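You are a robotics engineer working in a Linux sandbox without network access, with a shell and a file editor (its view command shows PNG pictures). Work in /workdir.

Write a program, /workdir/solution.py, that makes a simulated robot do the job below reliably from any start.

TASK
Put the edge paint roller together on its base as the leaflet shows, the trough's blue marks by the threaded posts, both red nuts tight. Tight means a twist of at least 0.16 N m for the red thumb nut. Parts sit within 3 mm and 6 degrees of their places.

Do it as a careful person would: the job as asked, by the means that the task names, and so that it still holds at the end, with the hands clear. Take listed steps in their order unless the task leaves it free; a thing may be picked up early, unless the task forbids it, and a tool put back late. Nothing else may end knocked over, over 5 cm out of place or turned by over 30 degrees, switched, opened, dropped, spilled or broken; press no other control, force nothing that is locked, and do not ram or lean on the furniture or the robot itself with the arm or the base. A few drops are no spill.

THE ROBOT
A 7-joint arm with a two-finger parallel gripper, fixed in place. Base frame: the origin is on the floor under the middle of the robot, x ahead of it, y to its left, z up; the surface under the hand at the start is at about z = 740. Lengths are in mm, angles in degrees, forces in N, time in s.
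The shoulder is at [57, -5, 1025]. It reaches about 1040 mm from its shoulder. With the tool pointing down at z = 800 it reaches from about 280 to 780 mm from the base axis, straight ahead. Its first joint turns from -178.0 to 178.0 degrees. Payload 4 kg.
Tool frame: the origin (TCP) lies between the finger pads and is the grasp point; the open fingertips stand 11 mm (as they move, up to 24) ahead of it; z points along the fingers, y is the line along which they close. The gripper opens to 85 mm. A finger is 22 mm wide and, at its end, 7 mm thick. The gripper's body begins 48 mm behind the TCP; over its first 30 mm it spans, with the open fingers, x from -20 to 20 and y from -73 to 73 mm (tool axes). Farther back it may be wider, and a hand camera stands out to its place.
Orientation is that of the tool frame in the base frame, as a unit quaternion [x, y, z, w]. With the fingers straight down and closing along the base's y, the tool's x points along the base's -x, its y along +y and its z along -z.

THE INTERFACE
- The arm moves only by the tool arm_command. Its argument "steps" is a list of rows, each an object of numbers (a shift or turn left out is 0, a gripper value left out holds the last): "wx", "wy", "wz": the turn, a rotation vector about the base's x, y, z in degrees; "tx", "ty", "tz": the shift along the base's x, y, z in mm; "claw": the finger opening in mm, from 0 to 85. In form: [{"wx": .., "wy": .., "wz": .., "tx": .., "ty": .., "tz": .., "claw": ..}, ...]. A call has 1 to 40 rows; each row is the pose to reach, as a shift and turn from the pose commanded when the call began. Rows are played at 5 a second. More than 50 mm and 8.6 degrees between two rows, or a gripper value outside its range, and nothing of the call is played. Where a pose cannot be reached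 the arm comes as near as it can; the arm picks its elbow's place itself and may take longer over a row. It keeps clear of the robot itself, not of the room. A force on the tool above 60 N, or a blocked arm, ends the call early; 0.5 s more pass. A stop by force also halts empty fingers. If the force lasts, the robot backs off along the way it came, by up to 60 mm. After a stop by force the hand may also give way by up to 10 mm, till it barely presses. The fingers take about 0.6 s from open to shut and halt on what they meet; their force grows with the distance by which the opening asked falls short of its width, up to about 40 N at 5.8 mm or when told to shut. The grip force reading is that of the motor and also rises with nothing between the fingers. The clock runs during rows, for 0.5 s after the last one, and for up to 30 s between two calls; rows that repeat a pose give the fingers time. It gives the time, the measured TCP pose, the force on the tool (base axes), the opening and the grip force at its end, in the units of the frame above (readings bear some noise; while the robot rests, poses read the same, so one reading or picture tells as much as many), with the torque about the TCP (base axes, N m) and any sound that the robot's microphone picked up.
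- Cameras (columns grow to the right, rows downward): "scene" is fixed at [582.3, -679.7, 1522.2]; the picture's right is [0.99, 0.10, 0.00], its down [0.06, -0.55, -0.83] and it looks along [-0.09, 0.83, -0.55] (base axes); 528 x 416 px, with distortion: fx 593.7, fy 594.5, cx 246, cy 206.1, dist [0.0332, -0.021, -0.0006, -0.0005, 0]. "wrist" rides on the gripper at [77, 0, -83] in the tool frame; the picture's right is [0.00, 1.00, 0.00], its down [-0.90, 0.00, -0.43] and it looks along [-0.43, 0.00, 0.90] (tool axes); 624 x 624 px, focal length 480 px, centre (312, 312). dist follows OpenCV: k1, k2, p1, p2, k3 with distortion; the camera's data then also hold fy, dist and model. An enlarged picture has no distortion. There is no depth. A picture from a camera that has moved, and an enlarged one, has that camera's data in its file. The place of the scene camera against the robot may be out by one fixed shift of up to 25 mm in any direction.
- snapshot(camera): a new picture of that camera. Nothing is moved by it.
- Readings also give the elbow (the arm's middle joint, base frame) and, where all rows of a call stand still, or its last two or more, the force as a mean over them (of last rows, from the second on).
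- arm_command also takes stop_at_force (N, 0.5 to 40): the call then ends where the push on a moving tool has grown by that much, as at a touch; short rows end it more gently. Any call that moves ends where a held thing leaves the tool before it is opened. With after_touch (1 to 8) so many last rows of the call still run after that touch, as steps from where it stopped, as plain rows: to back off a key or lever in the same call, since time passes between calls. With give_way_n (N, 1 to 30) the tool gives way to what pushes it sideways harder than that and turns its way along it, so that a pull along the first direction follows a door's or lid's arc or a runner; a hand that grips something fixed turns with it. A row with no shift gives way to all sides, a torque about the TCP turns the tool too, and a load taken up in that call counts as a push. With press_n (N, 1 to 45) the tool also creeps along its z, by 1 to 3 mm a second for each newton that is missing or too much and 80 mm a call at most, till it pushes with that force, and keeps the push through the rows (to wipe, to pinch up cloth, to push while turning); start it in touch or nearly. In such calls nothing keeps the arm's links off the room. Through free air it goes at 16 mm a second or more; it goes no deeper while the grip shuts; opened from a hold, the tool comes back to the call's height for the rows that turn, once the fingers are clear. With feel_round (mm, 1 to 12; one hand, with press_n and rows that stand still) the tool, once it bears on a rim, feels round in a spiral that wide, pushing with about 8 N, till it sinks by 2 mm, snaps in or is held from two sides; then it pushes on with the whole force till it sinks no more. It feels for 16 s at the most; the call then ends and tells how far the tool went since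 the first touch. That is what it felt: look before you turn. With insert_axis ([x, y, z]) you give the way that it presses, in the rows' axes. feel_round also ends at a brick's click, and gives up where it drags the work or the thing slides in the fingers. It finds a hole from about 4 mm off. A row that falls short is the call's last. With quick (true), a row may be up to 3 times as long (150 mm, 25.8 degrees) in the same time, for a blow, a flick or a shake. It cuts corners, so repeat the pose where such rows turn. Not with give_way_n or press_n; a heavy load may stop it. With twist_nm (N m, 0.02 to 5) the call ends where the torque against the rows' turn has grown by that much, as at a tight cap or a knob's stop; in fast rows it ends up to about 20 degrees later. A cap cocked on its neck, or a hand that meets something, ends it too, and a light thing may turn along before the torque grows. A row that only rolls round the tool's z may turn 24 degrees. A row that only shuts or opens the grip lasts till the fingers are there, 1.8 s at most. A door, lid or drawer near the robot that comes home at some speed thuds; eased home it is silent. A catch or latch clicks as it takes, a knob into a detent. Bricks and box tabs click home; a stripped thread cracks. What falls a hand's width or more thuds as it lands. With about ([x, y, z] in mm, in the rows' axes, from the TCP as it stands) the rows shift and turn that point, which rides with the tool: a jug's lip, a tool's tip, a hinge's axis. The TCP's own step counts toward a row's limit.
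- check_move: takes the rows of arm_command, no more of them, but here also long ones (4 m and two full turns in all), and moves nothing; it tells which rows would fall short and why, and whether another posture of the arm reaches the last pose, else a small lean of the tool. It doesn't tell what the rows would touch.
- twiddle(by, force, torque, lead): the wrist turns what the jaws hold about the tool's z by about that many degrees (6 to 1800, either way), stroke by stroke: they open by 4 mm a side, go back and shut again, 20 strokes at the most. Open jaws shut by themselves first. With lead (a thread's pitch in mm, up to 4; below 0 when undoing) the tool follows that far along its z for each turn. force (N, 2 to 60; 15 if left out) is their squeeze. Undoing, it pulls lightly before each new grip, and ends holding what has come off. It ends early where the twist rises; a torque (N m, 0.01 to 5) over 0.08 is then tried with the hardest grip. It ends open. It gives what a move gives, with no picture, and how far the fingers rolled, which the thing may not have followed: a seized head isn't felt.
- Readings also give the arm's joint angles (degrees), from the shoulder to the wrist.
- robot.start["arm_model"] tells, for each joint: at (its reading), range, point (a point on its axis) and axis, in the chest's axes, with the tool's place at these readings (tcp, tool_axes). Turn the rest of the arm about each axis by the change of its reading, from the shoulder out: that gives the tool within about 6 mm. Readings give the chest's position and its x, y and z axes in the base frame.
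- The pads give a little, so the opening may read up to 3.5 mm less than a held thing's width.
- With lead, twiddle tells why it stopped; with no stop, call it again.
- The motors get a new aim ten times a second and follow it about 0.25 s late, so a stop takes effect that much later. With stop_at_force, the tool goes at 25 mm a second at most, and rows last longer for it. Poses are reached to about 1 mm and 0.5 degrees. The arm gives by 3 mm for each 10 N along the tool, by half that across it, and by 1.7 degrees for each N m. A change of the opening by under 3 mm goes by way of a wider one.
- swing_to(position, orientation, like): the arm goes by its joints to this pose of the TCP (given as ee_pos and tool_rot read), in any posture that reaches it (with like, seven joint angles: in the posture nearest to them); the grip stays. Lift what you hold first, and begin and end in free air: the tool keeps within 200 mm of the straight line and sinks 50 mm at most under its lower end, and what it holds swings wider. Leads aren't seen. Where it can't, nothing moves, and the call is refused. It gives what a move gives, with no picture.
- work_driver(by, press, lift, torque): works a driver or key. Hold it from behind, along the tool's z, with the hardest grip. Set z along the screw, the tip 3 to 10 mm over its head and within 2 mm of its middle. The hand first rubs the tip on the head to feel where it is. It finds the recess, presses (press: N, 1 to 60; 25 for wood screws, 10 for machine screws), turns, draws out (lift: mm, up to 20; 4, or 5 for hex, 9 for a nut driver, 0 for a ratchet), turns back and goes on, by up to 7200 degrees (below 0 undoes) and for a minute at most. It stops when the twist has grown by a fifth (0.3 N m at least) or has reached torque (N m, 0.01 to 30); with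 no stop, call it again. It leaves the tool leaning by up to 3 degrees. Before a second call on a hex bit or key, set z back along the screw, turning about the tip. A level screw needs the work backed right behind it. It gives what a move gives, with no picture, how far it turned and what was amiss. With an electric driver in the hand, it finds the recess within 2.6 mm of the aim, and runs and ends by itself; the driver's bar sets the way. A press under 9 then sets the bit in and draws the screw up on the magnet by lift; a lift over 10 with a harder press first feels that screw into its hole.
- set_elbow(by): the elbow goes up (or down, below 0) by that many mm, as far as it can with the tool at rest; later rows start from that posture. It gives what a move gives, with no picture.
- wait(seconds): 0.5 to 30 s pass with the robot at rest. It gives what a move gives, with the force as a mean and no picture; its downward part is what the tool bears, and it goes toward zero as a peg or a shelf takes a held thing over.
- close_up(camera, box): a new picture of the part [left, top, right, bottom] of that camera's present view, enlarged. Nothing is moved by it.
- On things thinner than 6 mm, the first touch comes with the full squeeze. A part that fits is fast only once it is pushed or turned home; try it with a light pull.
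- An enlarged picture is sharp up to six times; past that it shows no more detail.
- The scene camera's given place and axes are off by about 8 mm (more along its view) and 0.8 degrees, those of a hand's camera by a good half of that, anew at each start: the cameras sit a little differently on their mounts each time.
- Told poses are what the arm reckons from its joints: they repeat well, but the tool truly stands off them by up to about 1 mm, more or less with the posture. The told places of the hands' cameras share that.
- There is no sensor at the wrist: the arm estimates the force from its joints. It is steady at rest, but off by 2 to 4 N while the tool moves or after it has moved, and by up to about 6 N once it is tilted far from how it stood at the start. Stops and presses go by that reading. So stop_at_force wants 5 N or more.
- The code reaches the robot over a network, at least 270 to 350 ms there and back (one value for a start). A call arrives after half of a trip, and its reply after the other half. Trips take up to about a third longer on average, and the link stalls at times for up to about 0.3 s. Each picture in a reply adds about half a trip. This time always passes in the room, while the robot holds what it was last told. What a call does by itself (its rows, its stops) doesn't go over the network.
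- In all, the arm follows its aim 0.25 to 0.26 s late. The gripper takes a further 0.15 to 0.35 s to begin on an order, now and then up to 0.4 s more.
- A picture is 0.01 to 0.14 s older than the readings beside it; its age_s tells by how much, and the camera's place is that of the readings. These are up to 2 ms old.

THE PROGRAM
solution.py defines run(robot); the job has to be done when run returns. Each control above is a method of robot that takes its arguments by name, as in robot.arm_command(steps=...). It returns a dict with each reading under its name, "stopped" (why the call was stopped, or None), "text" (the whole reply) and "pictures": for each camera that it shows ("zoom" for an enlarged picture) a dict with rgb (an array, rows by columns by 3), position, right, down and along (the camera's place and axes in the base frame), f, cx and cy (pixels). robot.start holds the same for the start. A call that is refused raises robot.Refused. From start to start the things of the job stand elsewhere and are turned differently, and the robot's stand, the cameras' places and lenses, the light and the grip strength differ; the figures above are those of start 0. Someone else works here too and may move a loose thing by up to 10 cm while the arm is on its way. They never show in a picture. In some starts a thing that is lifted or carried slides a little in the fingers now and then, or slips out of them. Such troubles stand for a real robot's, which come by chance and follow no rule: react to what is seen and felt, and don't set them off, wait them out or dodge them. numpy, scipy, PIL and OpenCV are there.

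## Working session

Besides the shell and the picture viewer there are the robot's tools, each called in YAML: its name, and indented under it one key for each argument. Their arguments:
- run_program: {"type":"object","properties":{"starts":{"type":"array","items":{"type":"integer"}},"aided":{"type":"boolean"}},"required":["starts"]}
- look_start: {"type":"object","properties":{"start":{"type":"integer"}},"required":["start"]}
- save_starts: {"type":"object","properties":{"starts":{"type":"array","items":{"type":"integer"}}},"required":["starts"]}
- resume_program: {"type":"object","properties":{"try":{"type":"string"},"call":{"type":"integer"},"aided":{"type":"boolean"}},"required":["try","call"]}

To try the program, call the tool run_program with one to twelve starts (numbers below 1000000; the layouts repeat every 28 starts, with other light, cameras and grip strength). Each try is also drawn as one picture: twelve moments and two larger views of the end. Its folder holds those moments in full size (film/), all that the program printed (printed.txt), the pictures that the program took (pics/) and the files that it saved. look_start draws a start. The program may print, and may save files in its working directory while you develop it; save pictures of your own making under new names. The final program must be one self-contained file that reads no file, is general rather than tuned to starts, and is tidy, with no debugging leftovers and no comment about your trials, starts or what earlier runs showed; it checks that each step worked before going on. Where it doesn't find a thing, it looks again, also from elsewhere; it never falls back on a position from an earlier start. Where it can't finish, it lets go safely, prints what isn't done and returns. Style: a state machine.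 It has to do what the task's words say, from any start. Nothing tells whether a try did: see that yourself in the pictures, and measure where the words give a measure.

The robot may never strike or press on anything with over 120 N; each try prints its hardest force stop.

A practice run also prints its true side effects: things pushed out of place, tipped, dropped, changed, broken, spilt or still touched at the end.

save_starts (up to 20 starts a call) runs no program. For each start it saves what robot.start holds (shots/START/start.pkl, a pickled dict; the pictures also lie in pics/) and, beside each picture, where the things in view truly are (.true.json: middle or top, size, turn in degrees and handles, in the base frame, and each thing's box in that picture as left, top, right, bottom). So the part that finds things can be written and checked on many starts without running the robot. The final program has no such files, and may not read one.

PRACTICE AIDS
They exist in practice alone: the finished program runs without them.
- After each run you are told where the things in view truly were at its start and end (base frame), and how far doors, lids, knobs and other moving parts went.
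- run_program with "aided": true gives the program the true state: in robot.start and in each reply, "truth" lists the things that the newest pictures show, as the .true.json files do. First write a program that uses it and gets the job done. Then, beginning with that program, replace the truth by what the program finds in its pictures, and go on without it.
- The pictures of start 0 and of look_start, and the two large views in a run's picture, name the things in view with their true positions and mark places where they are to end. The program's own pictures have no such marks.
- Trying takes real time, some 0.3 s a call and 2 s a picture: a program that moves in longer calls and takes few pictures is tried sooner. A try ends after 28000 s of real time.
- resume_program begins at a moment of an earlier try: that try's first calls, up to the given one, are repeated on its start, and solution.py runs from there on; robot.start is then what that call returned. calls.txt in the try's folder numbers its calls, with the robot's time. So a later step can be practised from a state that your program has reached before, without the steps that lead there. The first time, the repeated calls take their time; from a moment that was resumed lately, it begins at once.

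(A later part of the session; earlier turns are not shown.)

```bash
cd /workdir && grep -n -i -E "open\(|pickle|truth|\.json|imwrite|savez|start ?[0-9]|trial|debug|TODO|earlier|\brun [0-9]" solution.py | cut -c1-160; grep -n "print(" solution.py | cut -c1-200
```

```text
858:        def errors(trial):
859:            return np.concatenate([m.errors(trial) for m in matches])
1766:                print(f"{self.seat.name if self.seat else 'base'}: {trouble}")
1769:        print("Not done: " + ", ".join(undone) if undone else "All parts sit in their places and both nuts are tight.")
```

run_program:
  starts: [280,284,286,288,290,294,296,297,300,301]
  aided: false

```text
start 280: the program ran to its end; ended at 1322 s after 336 calls; force stops 0; side effects: none; picture: runs/039_start280/film.png
truly, at the start (base frame, mm): roller base middle [519.0, 326.0, 780.0], turned -41.0 degrees; white paint trough middle [326.0, 477.0, 755.0], turned 175.0 degrees; roller cheek middle [584.0, 543.0, 763.0], turned -127.0 degrees; brass bearing middle [363.0, 343.0, 748.0], turned -68.0 degrees; black bearing keeper middle [608.0, 211.0, 758.0], turned -46.0 degrees; roller cheek middle [634.0, 420.0, 763.0], turned 88.0 degrees; brass bearing middle [472.0, 547.0, 748.0], turned -131.0 degrees; black bearing keeper middle [653.0, 165.0, 758.0], turned -46.0 degrees; grooved roller middle [749.0, 303.0, 768.0], turned -46.0 degrees; blue wiper middle [688.0, 244.0, 767.0], turned 44.0 degrees; trough lid middle [552.0, 480.0, 752.0], turned 57.0 degrees; red thumb nut middle [540.0, 134.0, 747.0], turned -112.0 degrees; red thumb nut middle [558.0, 78.0, 747.0], turned 21.0 degrees
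truly, at the end (base frame, mm): roller base middle [519.0, 327.0, 780.0], turned -41.0 degrees; white paint trough middle [519.0, 326.0, 769.0], turned -41.0 degrees; roller cheek middle [559.0, 308.0, 777.0], turned 139.0 degrees; brass bearing middle [559.0, 309.0, 792.0], turned -41.0 degrees; black bearing keeper middle [495.0, 364.0, 804.0], turned -41.0 degrees; roller cheek middle [495.0, 364.0, 777.0], turned -41.0 degrees; brass bearing middle [496.0, 364.0, 792.0], turned 139.0 degrees; black bearing keeper middle [559.0, 309.0, 804.0], turned 139.0 degrees; grooved roller middle [528.0, 337.0, 793.0], turned -41.0 degrees; blue wiper middle [545.0, 357.0, 779.0], turned -41.0 degrees; trough lid middle [497.0, 301.0, 790.0], turned -41.0 degrees; red thumb nut middle [575.0, 327.0, 815.0], turned -138.0 degrees; red thumb nut middle [512.0, 382.0, 815.0], turned 19.0 degrees; brass handle collar middle [257.0, 574.0, 753.0], turned -45.0 degrees; brass cap nut middle [216.0, 537.0, 760.0], turned -45.0 degrees; brass corner stud middle [290.0, 615.0, 753.0], turned -45.0 degrees
trough: the arm was stopped on its way (stopped in row 14: the held thing left the tool; the commanded pose is now the measured one)
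trough: the arm was stopped on its way (stopped in row 29: the held thing left the tool; the commanded pose is now the measured one)
left bearing: the arm was stopped on its way (stopped in row 25: the held thing left the tool; the commanded pose is now the measured one)
right keeper: the arm was stopped on its way (stopped in row 16: the held thing left the tool; the commanded pose is now the measured one)
All parts sit in their places and both nuts are tight.

start 284: the program ran to its end; ended at 1094 s after 260 calls; force stops 0; side effects: none; picture: runs/039_start284/film.png
truly, at the start (base frame, mm): roller base middle [597.0, 287.0, 780.0], turned -47.0 degrees; white paint trough middle [419.0, 247.0, 755.0], turned -100.0 degrees; roller cheek middle [489.0, 372.0, 763.0], turned -36.0 degrees; brass bearing middle [389.0, 366.0, 748.0], turned 170.0 degrees; black bearing keeper middle [665.0, 118.0, 758.0], turned -44.0 degrees; roller cheek middle [716.0, 357.0, 763.0], turned -116.0 degrees; brass bearing middle [632.0, 432.0, 748.0], turned 12.0 degrees; black bearing keeper middle [712.0, 74.0, 758.0], turned -44.0 degrees; grooved roller middle [803.0, 215.0, 768.0], turned -44.0 degrees; blue wiper middle [744.0, 154.0, 767.0], turned 46.0 degrees; trough lid middle [538.0, 111.0, 752.0], turned 112.0 degrees; red thumb nut middle [630.0, 21.0, 747.0], turned -29.0 degrees; red thumb nut middle [606.0, 77.0, 747.0], turned -25.0 degrees
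truly, at the end (base frame, mm): roller base middle [597.0, 288.0, 780.0], turned -46.0 degrees; white paint trough middle [596.0, 288.0, 769.0], turned -46.0 degrees; roller cheek middle [576.0, 327.0, 777.0], turned -46.0 degrees; brass bearing middle [576.0, 328.0, 792.0], turned 134.0 degrees; black bearing keeper middle [577.0, 328.0, 804.0], turned -46.0 degrees; roller cheek middle [635.0, 267.0, 777.0], turned 134.0 degrees; brass bearing middle [635.0, 267.0, 792.0], turned -46.0 degrees; black bearing keeper middle [635.0, 267.0, 804.0], turned -46.0 degrees; grooved roller middle [605.0, 298.0, 793.0], turned -46.0 degrees; blue wiper middle [626.0, 316.0, 779.0], turned -46.0 degrees; trough lid middle [573.0, 266.0, 790.0], turned 134.0 degrees; red thumb nut middle [594.0, 344.0, 815.0], turned -34.0 degrees; red thumb nut middle [652.0, 283.0, 815.0], turned -31.0 degrees; leaflet middle [726.0, 575.0, 873.0], turned -42.0 degrees; brass handle collar middle [328.0, 504.0, 753.0], turned -45.0 degrees; brass corner stud middle [360.0, 545.0, 753.0], turned -45.0 degrees
left bearing: it does not go in
All parts sit in their places and both nuts are tight.

start 286: the program ran to its end; ended at 1033 s after 230 calls; force stops 0; side effects: none; picture: runs/039_start286/film.png
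truly, at the start (base frame, mm): roller base middle [663.0, 263.0, 780.0], turned -48.0 degrees; white paint trough middle [379.0, 300.0, 755.0], turned 61.0 degrees; roller cheek middle [599.0, 410.0, 763.0], turned 44.0 degrees; brass bearing middle [536.0, 340.0, 748.0], turned -167.0 degrees; black bearing keeper middle [686.0, 83.0, 758.0], turned -42.0 degrees; roller cheek middle [485.0, 128.0, 763.0], turned 55.0 degrees; brass bearing middle [516.0, 489.0, 748.0], turned 117.0 degrees; black bearing keeper middle [734.0, 41.0, 758.0], turned -42.0 degrees; grooved roller middle [820.0, 185.0, 768.0], turned -42.0 degrees; blue wiper middle [763.0, 122.0, 767.0], turned 48.0 degrees; trough lid middle [559.0, 130.0, 752.0], turned -54.0 degrees; red thumb nut middle [559.0, 42.0, 747.0], turned 180.0 degrees; red thumb nut middle [689.0, -39.0, 747.0], turned 60.0 degrees
truly, at the end (base frame, mm): roller base middle [664.0, 263.0, 780.0], turned -48.0 degrees; white paint trough middle [663.0, 263.0, 769.0], turned -48.0 degrees; roller cheek middle [644.0, 303.0, 777.0], turned -48.0 degrees; brass bearing middle [644.0, 302.0, 792.0], turned 132.0 degrees; black bearing keeper middle [644.0, 303.0, 804.0], turned -48.0 degrees; roller cheek middle [700.0, 241.0, 777.0], turned -48.0 degrees; brass bearing middle [700.0, 240.0, 792.0], turned 132.0 degrees; black bearing keeper middle [700.0, 241.0, 804.0], turned -48.0 degrees; grooved roller middle [672.0, 271.0, 793.0], turned -48.0 degrees; blue wiper middle [693.0, 290.0, 779.0], turned -48.0 degrees; trough lid middle [638.0, 242.0, 790.0], turned -48.0 degrees; red thumb nut middle [719.0, 257.0, 815.0], turned 149.0 degrees; red thumb nut middle [663.0, 319.0, 815.0], turned 67.0 degrees;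 leaflet middle [853.0, 442.0, 873.0], turned -54.0 degrees; roller parts board middle [764.0, 122.0, 750.0], turned -42.0 degrees; brass corner stud middle [428.0, 541.0, 753.0], turned -45.0 degrees
All parts sit in their places and both nuts are tight.

start 288: the program ran to its end; ended at 1020 s after 231 calls; force stops 0; side effects: none; picture: runs/039_start288/film.png
truly, at the start (base frame, mm): roller base middle [548.0, 296.0, 780.0], turned -48.0 degrees; white paint trough middle [339.0, 378.0, 755.0], turned -52.0 degrees; roller cheek middle [506.0, 501.0, 763.0], turned 77.0 degrees; brass bearing middle [435.0, 577.0, 748.0], turned 134.0 degrees; black bearing keeper middle [610.0, 147.0, 758.0], turned -40.0 degrees; roller cheek middle [461.0, 405.0, 763.0], turned 33.0 degrees; brass bearing middle [634.0, 412.0, 748.0], turned 98.0 degrees; black bearing keeper middle [659.0, 106.0, 758.0], turned -40.0 degrees; grooved roller middle [741.0, 252.0, 768.0], turned -40.0 degrees; blue wiper middle [686.0, 187.0, 767.0], turned 50.0 degrees; trough lid middle [419.0, 246.0, 752.0], turned -88.0 degrees; red thumb nut middle [456.0, 188.0, 747.0], turned -69.0 degrees; red thumb nut middle [515.0, 101.0, 747.0], turned 46.0 degrees
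truly, at the end (base frame, mm): roller base middle [548.0, 296.0, 780.0], turned -48.0 degrees; white paint trough middle [549.0, 296.0, 769.0], turned -48.0 degrees; roller cheek middle [586.0, 274.0, 777.0], turned -48.0 degrees; brass bearing middle [530.0, 336.0, 792.0], turned 132.0 degrees; black bearing keeper middle [530.0, 337.0, 804.0], turned -48.0 degrees; roller cheek middle [530.0, 336.0, 777.0], turned -48.0 degrees; brass bearing middle [586.0, 274.0, 792.0], turned -48.0 degrees; black bearing keeper middle [586.0, 275.0, 804.0], turned -48.0 degrees; grooved roller middle [558.0, 305.0, 793.0], turned -48.0 degrees; blue wiper middle [579.0, 323.0, 779.0], turned -48.0 degrees; trough lid middle [524.0, 274.0, 790.0], turned -48.0 degrees; red thumb nut middle [604.0, 290.0, 815.0], turned -111.0 degrees; red thumb nut middle [548.0, 352.0, 815.0], turned 39.0 degrees; brass handle collar middle [293.0, 539.0, 753.0], turned -45.0 degrees; brass cap nut middle [252.0, 502.0, 760.0], turned -45.0 degrees; brass corner stud middle [325.0, 580.0, 753.0], turned -45.0 degrees
left bearing: it is not where it was
All parts sit in their places and both nuts are tight.

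start 290: the program ran to its end; ended at 957 s after 209 calls; force stops 0; side effects: none; picture: runs/039_start290/film.png
truly, at the start (base frame, mm): roller base middle [476.0, 345.0, 780.0], turned 147.0 degrees; white paint trough middle [358.0, 271.0, 755.0], turned -133.0 degrees; roller cheek middle [361.0, 457.0, 763.0], turned -8.0 degrees; brass bearing middle [618.0, 421.0, 748.0], turned -23.0 degrees; black bearing keeper middle [602.0, 176.0, 758.0], turned -42.0 degrees; roller cheek middle [304.0, 523.0, 763.0], turned -70.0 degrees; brass bearing middle [408.0, 608.0, 748.0], turned -123.0 degrees; black bearing keeper middle [649.0, 133.0, 758.0], turned -42.0 degrees; grooved roller middle [736.0, 276.0, 768.0], turned -42.0 degrees; blue wiper middle [679.0, 214.0, 767.0], turned 48.0 degrees; trough lid middle [474.0, 565.0, 752.0], turned 88.0 degrees; red thumb nut middle [434.0, 215.0, 747.0], turned 38.0 degrees; red thumb nut middle [553.0, 117.0, 747.0], turned 164.0 degrees; brass cap nut middle [216.0, 537.0, 760.0], turned -45.0 degrees; brass handle collar middle [257.0, 574.0, 753.0], turned -45.0 degrees; brass cap nut middle [177.0, 577.0, 760.0], turned -45.0 degrees
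truly, at the end (base frame, mm): roller base middle [475.0, 345.0, 780.0], turned 147.0 degrees; white paint trough middle [475.0, 344.0, 769.0], turned 147.0 degrees; roller cheek middle [503.0, 311.0, 777.0], turned -33.0 degrees; brass bearing middle [503.0, 310.0, 792.0], turned -33.0 degrees; black bearing keeper middle [503.0, 311.0, 804.0], turned -33.0 degrees; roller cheek middle [433.0, 356.0, 777.0], turned 147.0 degrees; brass bearing middle [433.0, 356.0, 792.0], turned 147.0 degrees; black bearing keeper middle [432.0, 357.0, 804.0], turned -33.0 degrees; grooved roller middle [468.0, 333.0, 793.0], turned -33.0 degrees; blue wiper middle [453.0, 310.0, 779.0], turned -33.0 degrees; trough lid middle [492.0, 371.0, 790.0], turned 147.0 degrees; red thumb nut middle [490.0, 291.0, 815.0], turned 14.0 degrees; red thumb nut middle [420.0, 337.0, 815.0], turned -179.0 degrees; brass cap nut middle [216.0, 537.0, 760.0], turned -45.0 degrees; brass handle collar middle [257.0, 574.0, 753.0], turned -45.0 degrees; brass corner stud middle [290.0, 615.0, 753.0], turned -45.0 degrees
All parts sit in their places and both nuts are tight.

start 294: the program ran to its end; ended at 952 s after 211 calls; force stops 0; side effects: none; picture: runs/039_start294/film.png
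truly, at the start (base frame, mm): roller base middle [592.0, 265.0, 780.0], turned -46.0 degrees; white paint trough middle [466.0, 185.0, 755.0], turned -152.0 degrees; roller cheek middle [591.0, 437.0, 763.0], turned 22.0 degrees; brass bearing middle [456.0, 601.0, 748.0], turned 101.0 degrees; black bearing keeper middle [667.0, 116.0, 758.0], turned -47.0 degrees; roller cheek middle [524.0, 381.0, 763.0], turned 24.0 degrees; brass bearing middle [673.0, 356.0, 748.0], turned 173.0 degrees; black bearing keeper middle [711.0, 69.0, 758.0], turned -47.0 degrees; grooved roller middle [809.0, 206.0, 768.0], turned -47.0 degrees; blue wiper middle [747.0, 148.0, 767.0], turned 43.0 degrees; trough lid middle [344.0, 364.0, 752.0], turned -168.0 degrees; red thumb nut middle [619.0, 49.0, 747.0], turned -90.0 degrees; red thumb nut middle [648.0, -4.0, 747.0], turned 62.0 degrees; brass cap nut middle [287.0, 467.0, 760.0], turned -45.0 degrees; brass handle collar middle [328.0, 504.0, 753.0], turned -45.0 degrees; brass cap nut middle [247.0, 506.0, 760.0], turned -45.0 degrees
truly, at the end (base frame, mm): roller base middle [592.0, 265.0, 780.0], turned -46.0 degrees; white paint trough middle [592.0, 266.0, 769.0], turned -46.0 degrees; roller cheek middle [631.0, 244.0, 777.0], turned -46.0 degrees; brass bearing middle [631.0, 243.0, 792.0], turned 134.0 degrees; black bearing keeper middle [572.0, 305.0, 804.0], turned -46.0 degrees; roller cheek middle [571.0, 305.0, 777.0], turned -46.0 degrees; brass bearing middle [571.0, 305.0, 792.0], turned 134.0 degrees; black bearing keeper middle [630.0, 245.0, 804.0], turned -46.0 degrees; grooved roller middle [601.0, 274.0, 793.0], turned -46.0 degrees; blue wiper middle [621.0, 295.0, 779.0], turned -46.0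 degrees; trough lid middle [568.0, 244.0, 790.0], turned 134.0 degrees; red thumb nut middle [589.0, 321.0, 815.0], turned -92.0 degrees; red thumb nut middle [648.0, 261.0, 815.0], turned 43.0 degrees; leaflet middle [823.0, 489.0, 873.0], turned -32.0 degrees; brass handle collar middle [328.0, 504.0, 753.0], turned -45.0 degrees; brass corner stud middle [360.0, 545.0, 753.0], turned -45.0 degrees
All parts sit in their places and both nuts are tight.

start 296: the program ran to its end; ended at 958 s after 214 calls; force stops 0; side effects: none; picture: runs/039_start296/film.png
truly, at the start (base frame, mm): roller base middle [585.0, 213.0, 780.0], turned -43.0 degrees; white paint trough middle [461.0, 174.0, 755.0], turned -134.0 degrees; roller cheek middle [304.0, 271.0, 763.0], turned -167.0 degrees; brass bearing middle [724.0, 243.0, 748.0], turned 61.0 degrees; black bearing keeper middle [668.0, 57.0, 758.0], turned -48.0 degrees; roller cheek middle [484.0, 313.0, 763.0], turned 161.0 degrees; brass bearing middle [549.0, 403.0, 748.0], turned -96.0 degrees; black bearing keeper middle [710.0, 9.0, 758.0], turned -48.0 degrees; grooved roller middle [812.0, 143.0, 768.0], turned -48.0 degrees; blue wiper middle [749.0, 86.0, 767.0], turned 42.0 degrees; trough lid middle [409.0, 105.0, 752.0], turned -39.0 degrees; red thumb nut middle [587.0, 10.0, 747.0], turned -161.0 degrees; red thumb nut middle [635.0, -82.0, 747.0], turned -68.0 degrees; brass cap nut middle [287.0, 396.0, 760.0], turned -45.0 degrees; brass handle collar middle [328.0, 433.0, 753.0], turned -45.0 degrees; brass cap nut middle [247.0, 436.0, 760.0], turned -45.0 degrees
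truly, at the end (base frame, mm): roller base middle [585.0, 213.0, 780.0], turned -43.0 degrees; white paint trough middle [585.0, 213.0, 769.0], turned -43.0 degrees; roller cheek middle [625.0, 193.0, 777.0], turned 137.0 degrees; brass bearing middle [625.0, 194.0, 792.0], turned 138.0 degrees; black bearing keeper middle [563.0, 252.0, 804.0], turned -43.0 degrees; roller cheek middle [564.0, 251.0, 777.0], turned 137.0 degrees; brass bearing middle [564.0, 251.0, 792.0], turned -43.0 degrees; black bearing keeper middle [625.0, 195.0, 804.0], turned -43.0 degrees; grooved roller middle [595.0, 222.0, 793.0], turned -43.0 degrees; blue wiper middle [613.0, 243.0, 779.0], turned -43.0 degrees; trough lid middle [563.0, 189.0, 790.0], turned -43.0 degrees; red thumb nut middle [580.0, 269.0, 815.0], turned -164.0 degrees; red thumb nut middle [641.0, 212.0, 815.0], turned -74.0 degrees; leaflet middle [832.0, 378.0, 873.0], turned -48.0 degrees; brass handle collar middle [328.0, 433.0, 753.0], turned -45.0 degrees; brass corner stud middle [360.0, 474.0, 753.0], turned -45.0 degrees
All parts sit in their places and both nuts are tight.

start 297: the program ran to its end; ended at 1068 s after 250 calls; force stops 0; side effects: none; picture: runs/039_start297/film.png
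truly, at the start (base frame, mm): roller base middle [475.0, 310.0, 780.0], turned -45.0 degrees; white paint trough middle [289.0, 314.0, 755.0], turned -39.0 degrees; roller cheek middle [349.0, 425.0, 763.0], turned 110.0 degrees; brass bearing middle [563.0, 370.0, 748.0], turned 169.0 degrees; black bearing keeper middle [566.0, 152.0, 758.0], turned -32.0 degrees; roller cheek middle [223.0, 363.0, 763.0], turned 18.0 degrees; brass bearing middle [430.0, 465.0, 748.0], turned -150.0 degrees; black bearing keeper middle [621.0, 118.0, 758.0], turned -32.0 degrees; grooved roller middle [680.0, 276.0, 768.0], turned -32.0 degrees; blue wiper middle [635.0, 203.0, 767.0], turned 58.0 degrees; trough lid middle [358.0, 226.0, 752.0], turned 125.0 degrees; red thumb nut middle [383.0, 154.0, 747.0], turned -81.0 degrees; red thumb nut middle [452.0, 85.0, 747.0], turned 68.0 degrees; brass cap nut middle [181.0, 502.0, 760.0], turned -45.0 degrees; brass cap nut middle [141.0, 542.0, 760.0], turned -45.0 degrees; brass handle collar middle [222.0, 539.0, 753.0], turned -45.0 degrees
truly, at the end (base frame, mm): roller base middle [475.0, 310.0, 780.0], turned -45.0 degrees; white paint trough middle [476.0, 309.0, 769.0], turned -45.0 degrees; roller cheek middle [454.0, 349.0, 777.0], turned 136.0 degrees; brass bearing middle [515.0, 291.0, 792.0], turned 136.0 degrees; black bearing keeper middle [454.0, 349.0, 804.0], turned -44.0 degrees; roller cheek middle [514.0, 291.0, 777.0], turned -45.0 degrees; brass bearing middle [454.0, 349.0, 792.0], turned 136.0 degrees; black bearing keeper middle [514.0, 290.0, 804.0], turned -45.0 degrees; grooved roller middle [484.0, 319.0, 793.0], turned -44.0 degrees; blue wiper middle [504.0, 338.0, 779.0], turned -45.0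 degrees; trough lid middle [453.0, 287.0, 790.0], turned 136.0 degrees; red thumb nut middle [531.0, 307.0, 815.0], turned -104.0 degrees; red thumb nut middle [471.0, 366.0, 815.0], turned 72.0 degrees; brass handle collar middle [222.0, 539.0, 753.0], turned -45.0 degrees; leaflet middle [680.0, 546.0, 873.0], turned -39.0 degrees; brass cap nut middle [181.0, 502.0, 760.0], turned -45.0 degrees
wiper: it does not go in
All parts sit in their places and both nuts are tight.

start 300: the program ran to its end; ended at 1076 s after 241 calls; force stops 0; side effects: none; picture: runs/039_start300/film.png
truly, at the start (base frame, mm): roller base middle [631.0, 235.0, 780.0], turned -45.0 degrees; white paint trough middle [374.0, 292.0, 755.0], turned 95.0 degrees; roller cheek middle [710.0, 351.0, 763.0], turned -86.0 degrees; brass bearing middle [646.0, 409.0, 748.0], turned 55.0 degrees; black bearing keeper middle [695.0, 83.0, 758.0], turned -46.0 degrees; roller cheek middle [551.0, 345.0, 763.0], turned -67.0 degrees; brass bearing middle [472.0, 330.0, 748.0], turned 82.0 degrees; black bearing keeper middle [740.0, 38.0, 758.0], turned -46.0 degrees; grooved roller middle [835.0, 176.0, 768.0], turned -46.0 degrees; blue wiper middle [774.0, 116.0, 767.0], turned 44.0 degrees; trough lid middle [521.0, 447.0, 752.0], turned 163.0 degrees; red thumb nut middle [481.0, 137.0, 747.0], turned 89.0 degrees; red thumb nut middle [676.0, -65.0, 747.0], turned -13.0 degrees; brass cap nut middle [322.0, 431.0, 760.0], turned -45.0 degrees; brass handle collar middle [363.0, 468.0, 753.0], turned -45.0 degrees; brass cap nut middle [283.0, 471.0, 760.0], turned -45.0 degrees
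truly, at the end (base frame, mm): roller base middle [631.0, 235.0, 780.0], turned -45.0 degrees; white paint trough middle [630.0, 235.0, 769.0], turned -45.0 degrees; roller cheek middle [669.0, 215.0, 777.0], turned 135.0 degrees; brass bearing middle [668.0, 215.0, 792.0], turned 135.0 degrees; black bearing keeper middle [611.0, 274.0, 804.0], turned -45.0 degrees; roller cheek middle [610.0, 274.0, 777.0], turned -45.0 degrees; brass bearing middle [609.0, 274.0, 792.0], turned 136.0 degrees; black bearing keeper middle [669.0, 215.0, 804.0], turned -45.0 degrees; grooved roller middle [639.0, 245.0, 793.0], turned -45.0 degrees; blue wiper middle [659.0, 264.0, 779.0], turned -45.0 degrees; trough lid middle [607.0, 213.0, 790.0], turned 135.0 degrees; red thumb nut middle [627.0, 291.0, 815.0], turned 70.0 degrees; red thumb nut middle [687.0, 232.0, 815.0], turned -23.0 degrees; leaflet middle [776.0, 543.0, 873.0], turned -35.0 degrees; brass handle collar middle [363.0, 468.0, 753.0], turned -45.0 degrees; brass corner stud middle [396.0, 509.0, 753.0], turned -45.0 degrees
All parts sit in their places and both nuts are tight.

start 301: the program ran to its end; ended at 1089 s after 256 calls; force stops 0; side effects: none; picture: runs/039_start301/film.png
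truly, at the start (base frame, mm): roller base middle [626.0, 263.0, 780.0], turned 50.0 degrees; white paint trough middle [387.0, 325.0, 755.0], turned -152.0 degrees; roller cheek middle [696.0, 362.0, 763.0], turned 76.0 degrees; brass bearing middle [481.0, 448.0, 748.0], turned -54.0 degrees; black bearing keeper middle [684.0, 114.0, 758.0], turned -44.0 degrees; roller cheek middle [525.0, 339.0, 763.0], turned 68.0 degrees; brass bearing middle [753.0, 389.0, 748.0], turned 109.0 degrees; black bearing keeper middle [730.0, 70.0, 758.0], turned -44.0 degrees; grooved roller middle [822.0, 210.0, 768.0], turned -44.0 degrees; blue wiper middle [763.0, 149.0, 767.0], turned 46.0 degrees; trough lid middle [600.0, 82.0, 752.0], turned 144.0 degrees; red thumb nut middle [549.0, 140.0, 747.0], turned -95.0 degrees; red thumb nut middle [654.0, 20.0, 747.0], turned -171.0 degrees; brass cap nut middle [322.0, 431.0, 760.0], turned -45.0 degrees; brass cap nut middle [283.0, 471.0, 760.0], turned -45.0 degrees; brass handle collar middle [363.0, 468.0, 753.0], turned -45.0 degrees
truly, at the end (base frame, mm): roller base middle [626.0, 264.0, 780.0], turned 50.0 degrees; white paint trough middle [627.0, 264.0, 769.0], turned 50.0 degrees; roller cheek middle [644.0, 304.0, 777.0], turned 50.0 degrees; brass bearing middle [590.0, 241.0, 792.0], turned -130.0 degrees; black bearing keeper middle [590.0, 240.0, 804.0], turned 50.0 degrees; roller cheek middle [590.0, 240.0, 777.0], turned 50.0 degrees; brass bearing middle [644.0, 304.0, 792.0], turned -130.0 degrees; black bearing keeper middle [643.0, 305.0, 804.0], turned 50.0 degrees; grooved roller middle [617.0, 272.0, 793.0], turned -131.0 degrees; blue wiper middle [596.0, 290.0, 779.0], turned 50.0 degrees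; trough lid middle [652.0, 244.0, 790.0], turned 50.0 degrees; red thumb nut middle [571.0, 255.0, 815.0], turned -132.0 degrees; red thumb nut middle [625.0, 320.0, 815.0], turned 164.0 degrees; brass handle collar middle [363.0, 468.0, 753.0], turned -45.0 degrees; brass corner stud middle [396.0, 509.0, 753.0], turned -45.0 degrees; leaflet middle [837.0, 505.0, 873.0], turned -44.0 degrees
right bearing: the arm was stopped on its way (stopped in row 2: the held thing left the tool; the commanded pose is now the measured one)
All parts sit in their places and both nuts are tight.
```

```bash
cd /workdir && ls runs/039_start280 && cat > dev/t_end.py <<'EOF'
import numpy as np, sys
# base, trough, cheeks, bearings, keepers, roller, wiper, lid, nuts : (x,y,yaw)
D={
280:dict(b=(519,327,-41),tr=[(519,326,-41)],ch=[(559,308,139),(495,364,-41)],be=[(559,309,-41),(496,364,139)],ke=[(495,364,-41),(559,309,139)],ro=[(528,337,-41)],wi=[(545,357,-41)],li=[(497,301,-41)],nu=[(575,327,None),(512,382,None)]),
284:dict(b=(597,288,-46),tr=[(596,288,-46)],ch=[(576,327,-46),(635,267,134)],be=[(576,328,134),(635,267,-46)],ke=[(577,328,-46),(635,267,-46)],ro=[(605,298,-46)],wi=[(626,316,-46)],li=[(573,266,134)],nu=[(594,344,None),(652,283,None)]),
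286:dict(b=(664,263,-48),tr=[(663,263,-48)],ch=[(644,303,-48),(700,241,-48)],be=[(644,302,132),(700,240,132)],ke=[(644,303,-48),(700,241,-48)],ro=[(672,271,-48)],wi=[(693,290,-48)],li=[(638,242,-48)],nu=[(719,257,None),(663,319,None)]),
288:dict(b=(548,296,-48),tr=[(549,296,-48)],ch=[(586,274,-48),(530,336,-48)],be=[(530,336,132),(586,274,-48)],ke=[(530,337,-48),(586,275,-48)],ro=[(558,305,-48)],wi=[(579,323,-48)],li=[(524,274,-48)],nu=[(604,290,None),(548,352,None)]),
290:dict(b=(475,345,147),tr=[(475,344,147)],ch=[(503,311,-33),(433,356,147)],be=[(503,310,-33),(433,356,147)],ke=[(503,311,-33),(432,357,-33)],ro=[(468,333,-33)],wi=[(453,310,-33)],li=[(492,371,147)],nu=[(490,291,None),(420,337,None)]),
294:dict(b=(592,265,-46),tr=[(592,266,-46)],ch=[(631,244,-46),(571,305,-46)],be=[(631,243,134),(571,305,134)],ke=[(572,305,-46),(630,245,-46)],ro=[(601,274,-46)],wi=[(621,295,-46)],li=[(568,244,134)],nu=[(589,321,None),(648,261,None)]),
296:dict(b=(585,213,-43),tr=[(585,213,-43)],ch=[(625,193,137),(564,251,137)],be=[(625,194,138),(564,251,-43)],ke=[(563,252,-43),(625,195,-43)],ro=[(595,222,-43)],wi=[(613,243,-43)],li=[(563,189,-43)],nu=[(580,269,None),(641,212,None)]),
297:dict(b=(475,310,-45),tr=[(476,309,-45)],ch=[(454,349,136),(514,291,-45)],be=[(515,291,136),(454,349,136)],ke=[(454,349,-44),(514,290,-45)],ro=[(484,319,-44)],wi=[(504,338,-45)],li=[(453,287,136)],nu=[(531,307,None),(471,366,None)]),
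300:dict(b=(631,235,-45),tr=[(630,235,-45)],ch=[(669,215,135),(610,274,-45)],be=[(668,215,135),(609,274,136)],ke=[(611,274,-45),(669,215,-45)],ro=[(639,245,-45)],wi=[(659,264,-45)],li=[(607,213,135)],nu=[(627,291,None),(687,232,None)]),
301:dict(b=(626,264,50),tr=[(627,264,50)],ch=[(644,304,50),(590,240,50)],be=[(590,241,-130),(644,304,-130)],ke=[(590,240,50),(643,305,50)],ro=[(617,272,-131)],wi=[(596,290,50)],li=[(652,244,50)],nu=[(571,255,None),(625,320,None)]),
}
def report(D):
    N=dict(tr=(0,0),ch=(42,13),be=(42,13),ke=(42,13),ro=(0,13),wi=(0,40.5),li=(0,-33),nu=(42,37))
    for s,d in D.items():
        bx,by,ba=d['b']; c,sn=np.cos(np.radians(ba)),np.sin(np.radians(ba)); out=[]
        for k,n in N.items():
            e=a=0
            for x,y,t in d[k]:
                u,v=c*(x-bx)+sn*(y-by),-sn*(x-bx)+c*(y-by)
                e=max(e,np.hypot(abs(u)-n[0],v-n[1]))
                if t is not None:
                    per=360 if k=='tr' else 180
                    a=max(a,abs((t-ba+per/2)%per-per/2))
            out.append(f"{k} {e:.1f}/{a:.0f}")
        print(s,' '.join(out))
if __name__=="__main__": report(D)
EOF
python3 dev/t_end.py; grep -n "Seat(" solution.py | cut -c1-170; for s in 280 284 286 288 290 294 296 297 300 301; do echo -n "$s: "; grep -c twiddle runs/039_start$s/calls.txt; done; grep twiddle runs/039_start280/calls.txt | cut -c1-260
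```

```text
calls.txt
film
film.png
pics
printed.txt
solution.py
280 tr 1.0/0 ch 1.3/0 be 0.4/0 ke 0.9/0 ro 0.5/0 wi 0.8/0 li 1.1/0 nu 0.6/0
284 tr 1.0/0 ch 1.2/0 be 1.4/0 ke 0.8/0 ro 1.7/0 wi 0.2/0 li 1.0/0 nu 0.9/0
286 tr 1.0/0 ch 1.8/0 be 1.8/0 ke 1.8/0 ro 1.8/0 wi 1.1/0 li 1.8/0 nu 0.8/0
288 tr 1.0/0 ch 0.6/0 be 0.6/0 ke 1.5/0 ro 0.5/0 wi 0.9/0 li 0.5/0 nu 0.6/0
290 tr 1.0/0 ch 1.0/0 be 1.2/0 ke 0.7/0 ro 1.1/0 wi 1.0/0 li 1.9/0 nu 0.4/0
294 tr 1.0/0 ch 1.4/0 be 1.4/0 ke 1.3/0 ro 0.4/0 wi 1.9/0 li 1.9/0 nu 0.6/0
296 tr 0.0/0 ch 1.0/0 be 0.9/1 ke 1.2/0 ro 1.2/0 wi 0.5/0 li 0.5/0 nu 0.6/0
297 tr 1.4/0 ch 1.5/1 be 1.9/1 ke 0.5/1 ro 0.3/1 wi 0.7/0 li 1.4/1 nu 0.6/0
300 tr 1.0/0 ch 1.0/0 be 2.0/1 ke 1.0/0 ro 1.4/0 wi 0.7/0 li 1.5/0 nu 0.6/0
301 tr 1.0/0 ch 1.1/0 be 1.3/0 ke 1.0/0 ro 1.0/1 wi 1.0/0 li 1.4/0 nu 0.7/0
653:        return [Seat(f"{side} {kind.name}", kind, shift(x, y, z), entry, list(hosts[k:k + 1]))
656:    trough = Seat("trough", TROUGH, shift(z=DECK), 6)
659:    wiper = Seat("wiper", WIPER, shift(0, 40.5, 17.5), 26.5, [trough])
660:    roller = Seat("roller", ROLLER, shift(0, AXLE_Y, 31), 14, bearings)
661:    lid = Seat("lid", LID, shift(0, -32.5, 38), 6, [trough])
667:ASIDE = Seat("table", None, UPRIGHT, 0)
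280: 8
284: 8
286: 8
288: 8
290: 8
294: 8
296: 8
297: 8
300: 8
301: 8
298 916.3 s twiddle
299 988.2 s twiddle
300 1027.3 s twiddle
301 1039.3 s twiddle
315 1129.7 s twiddle
316 1201.8 s twiddle
317 1264.3 s twiddle
318 1276.6 s twiddle
```

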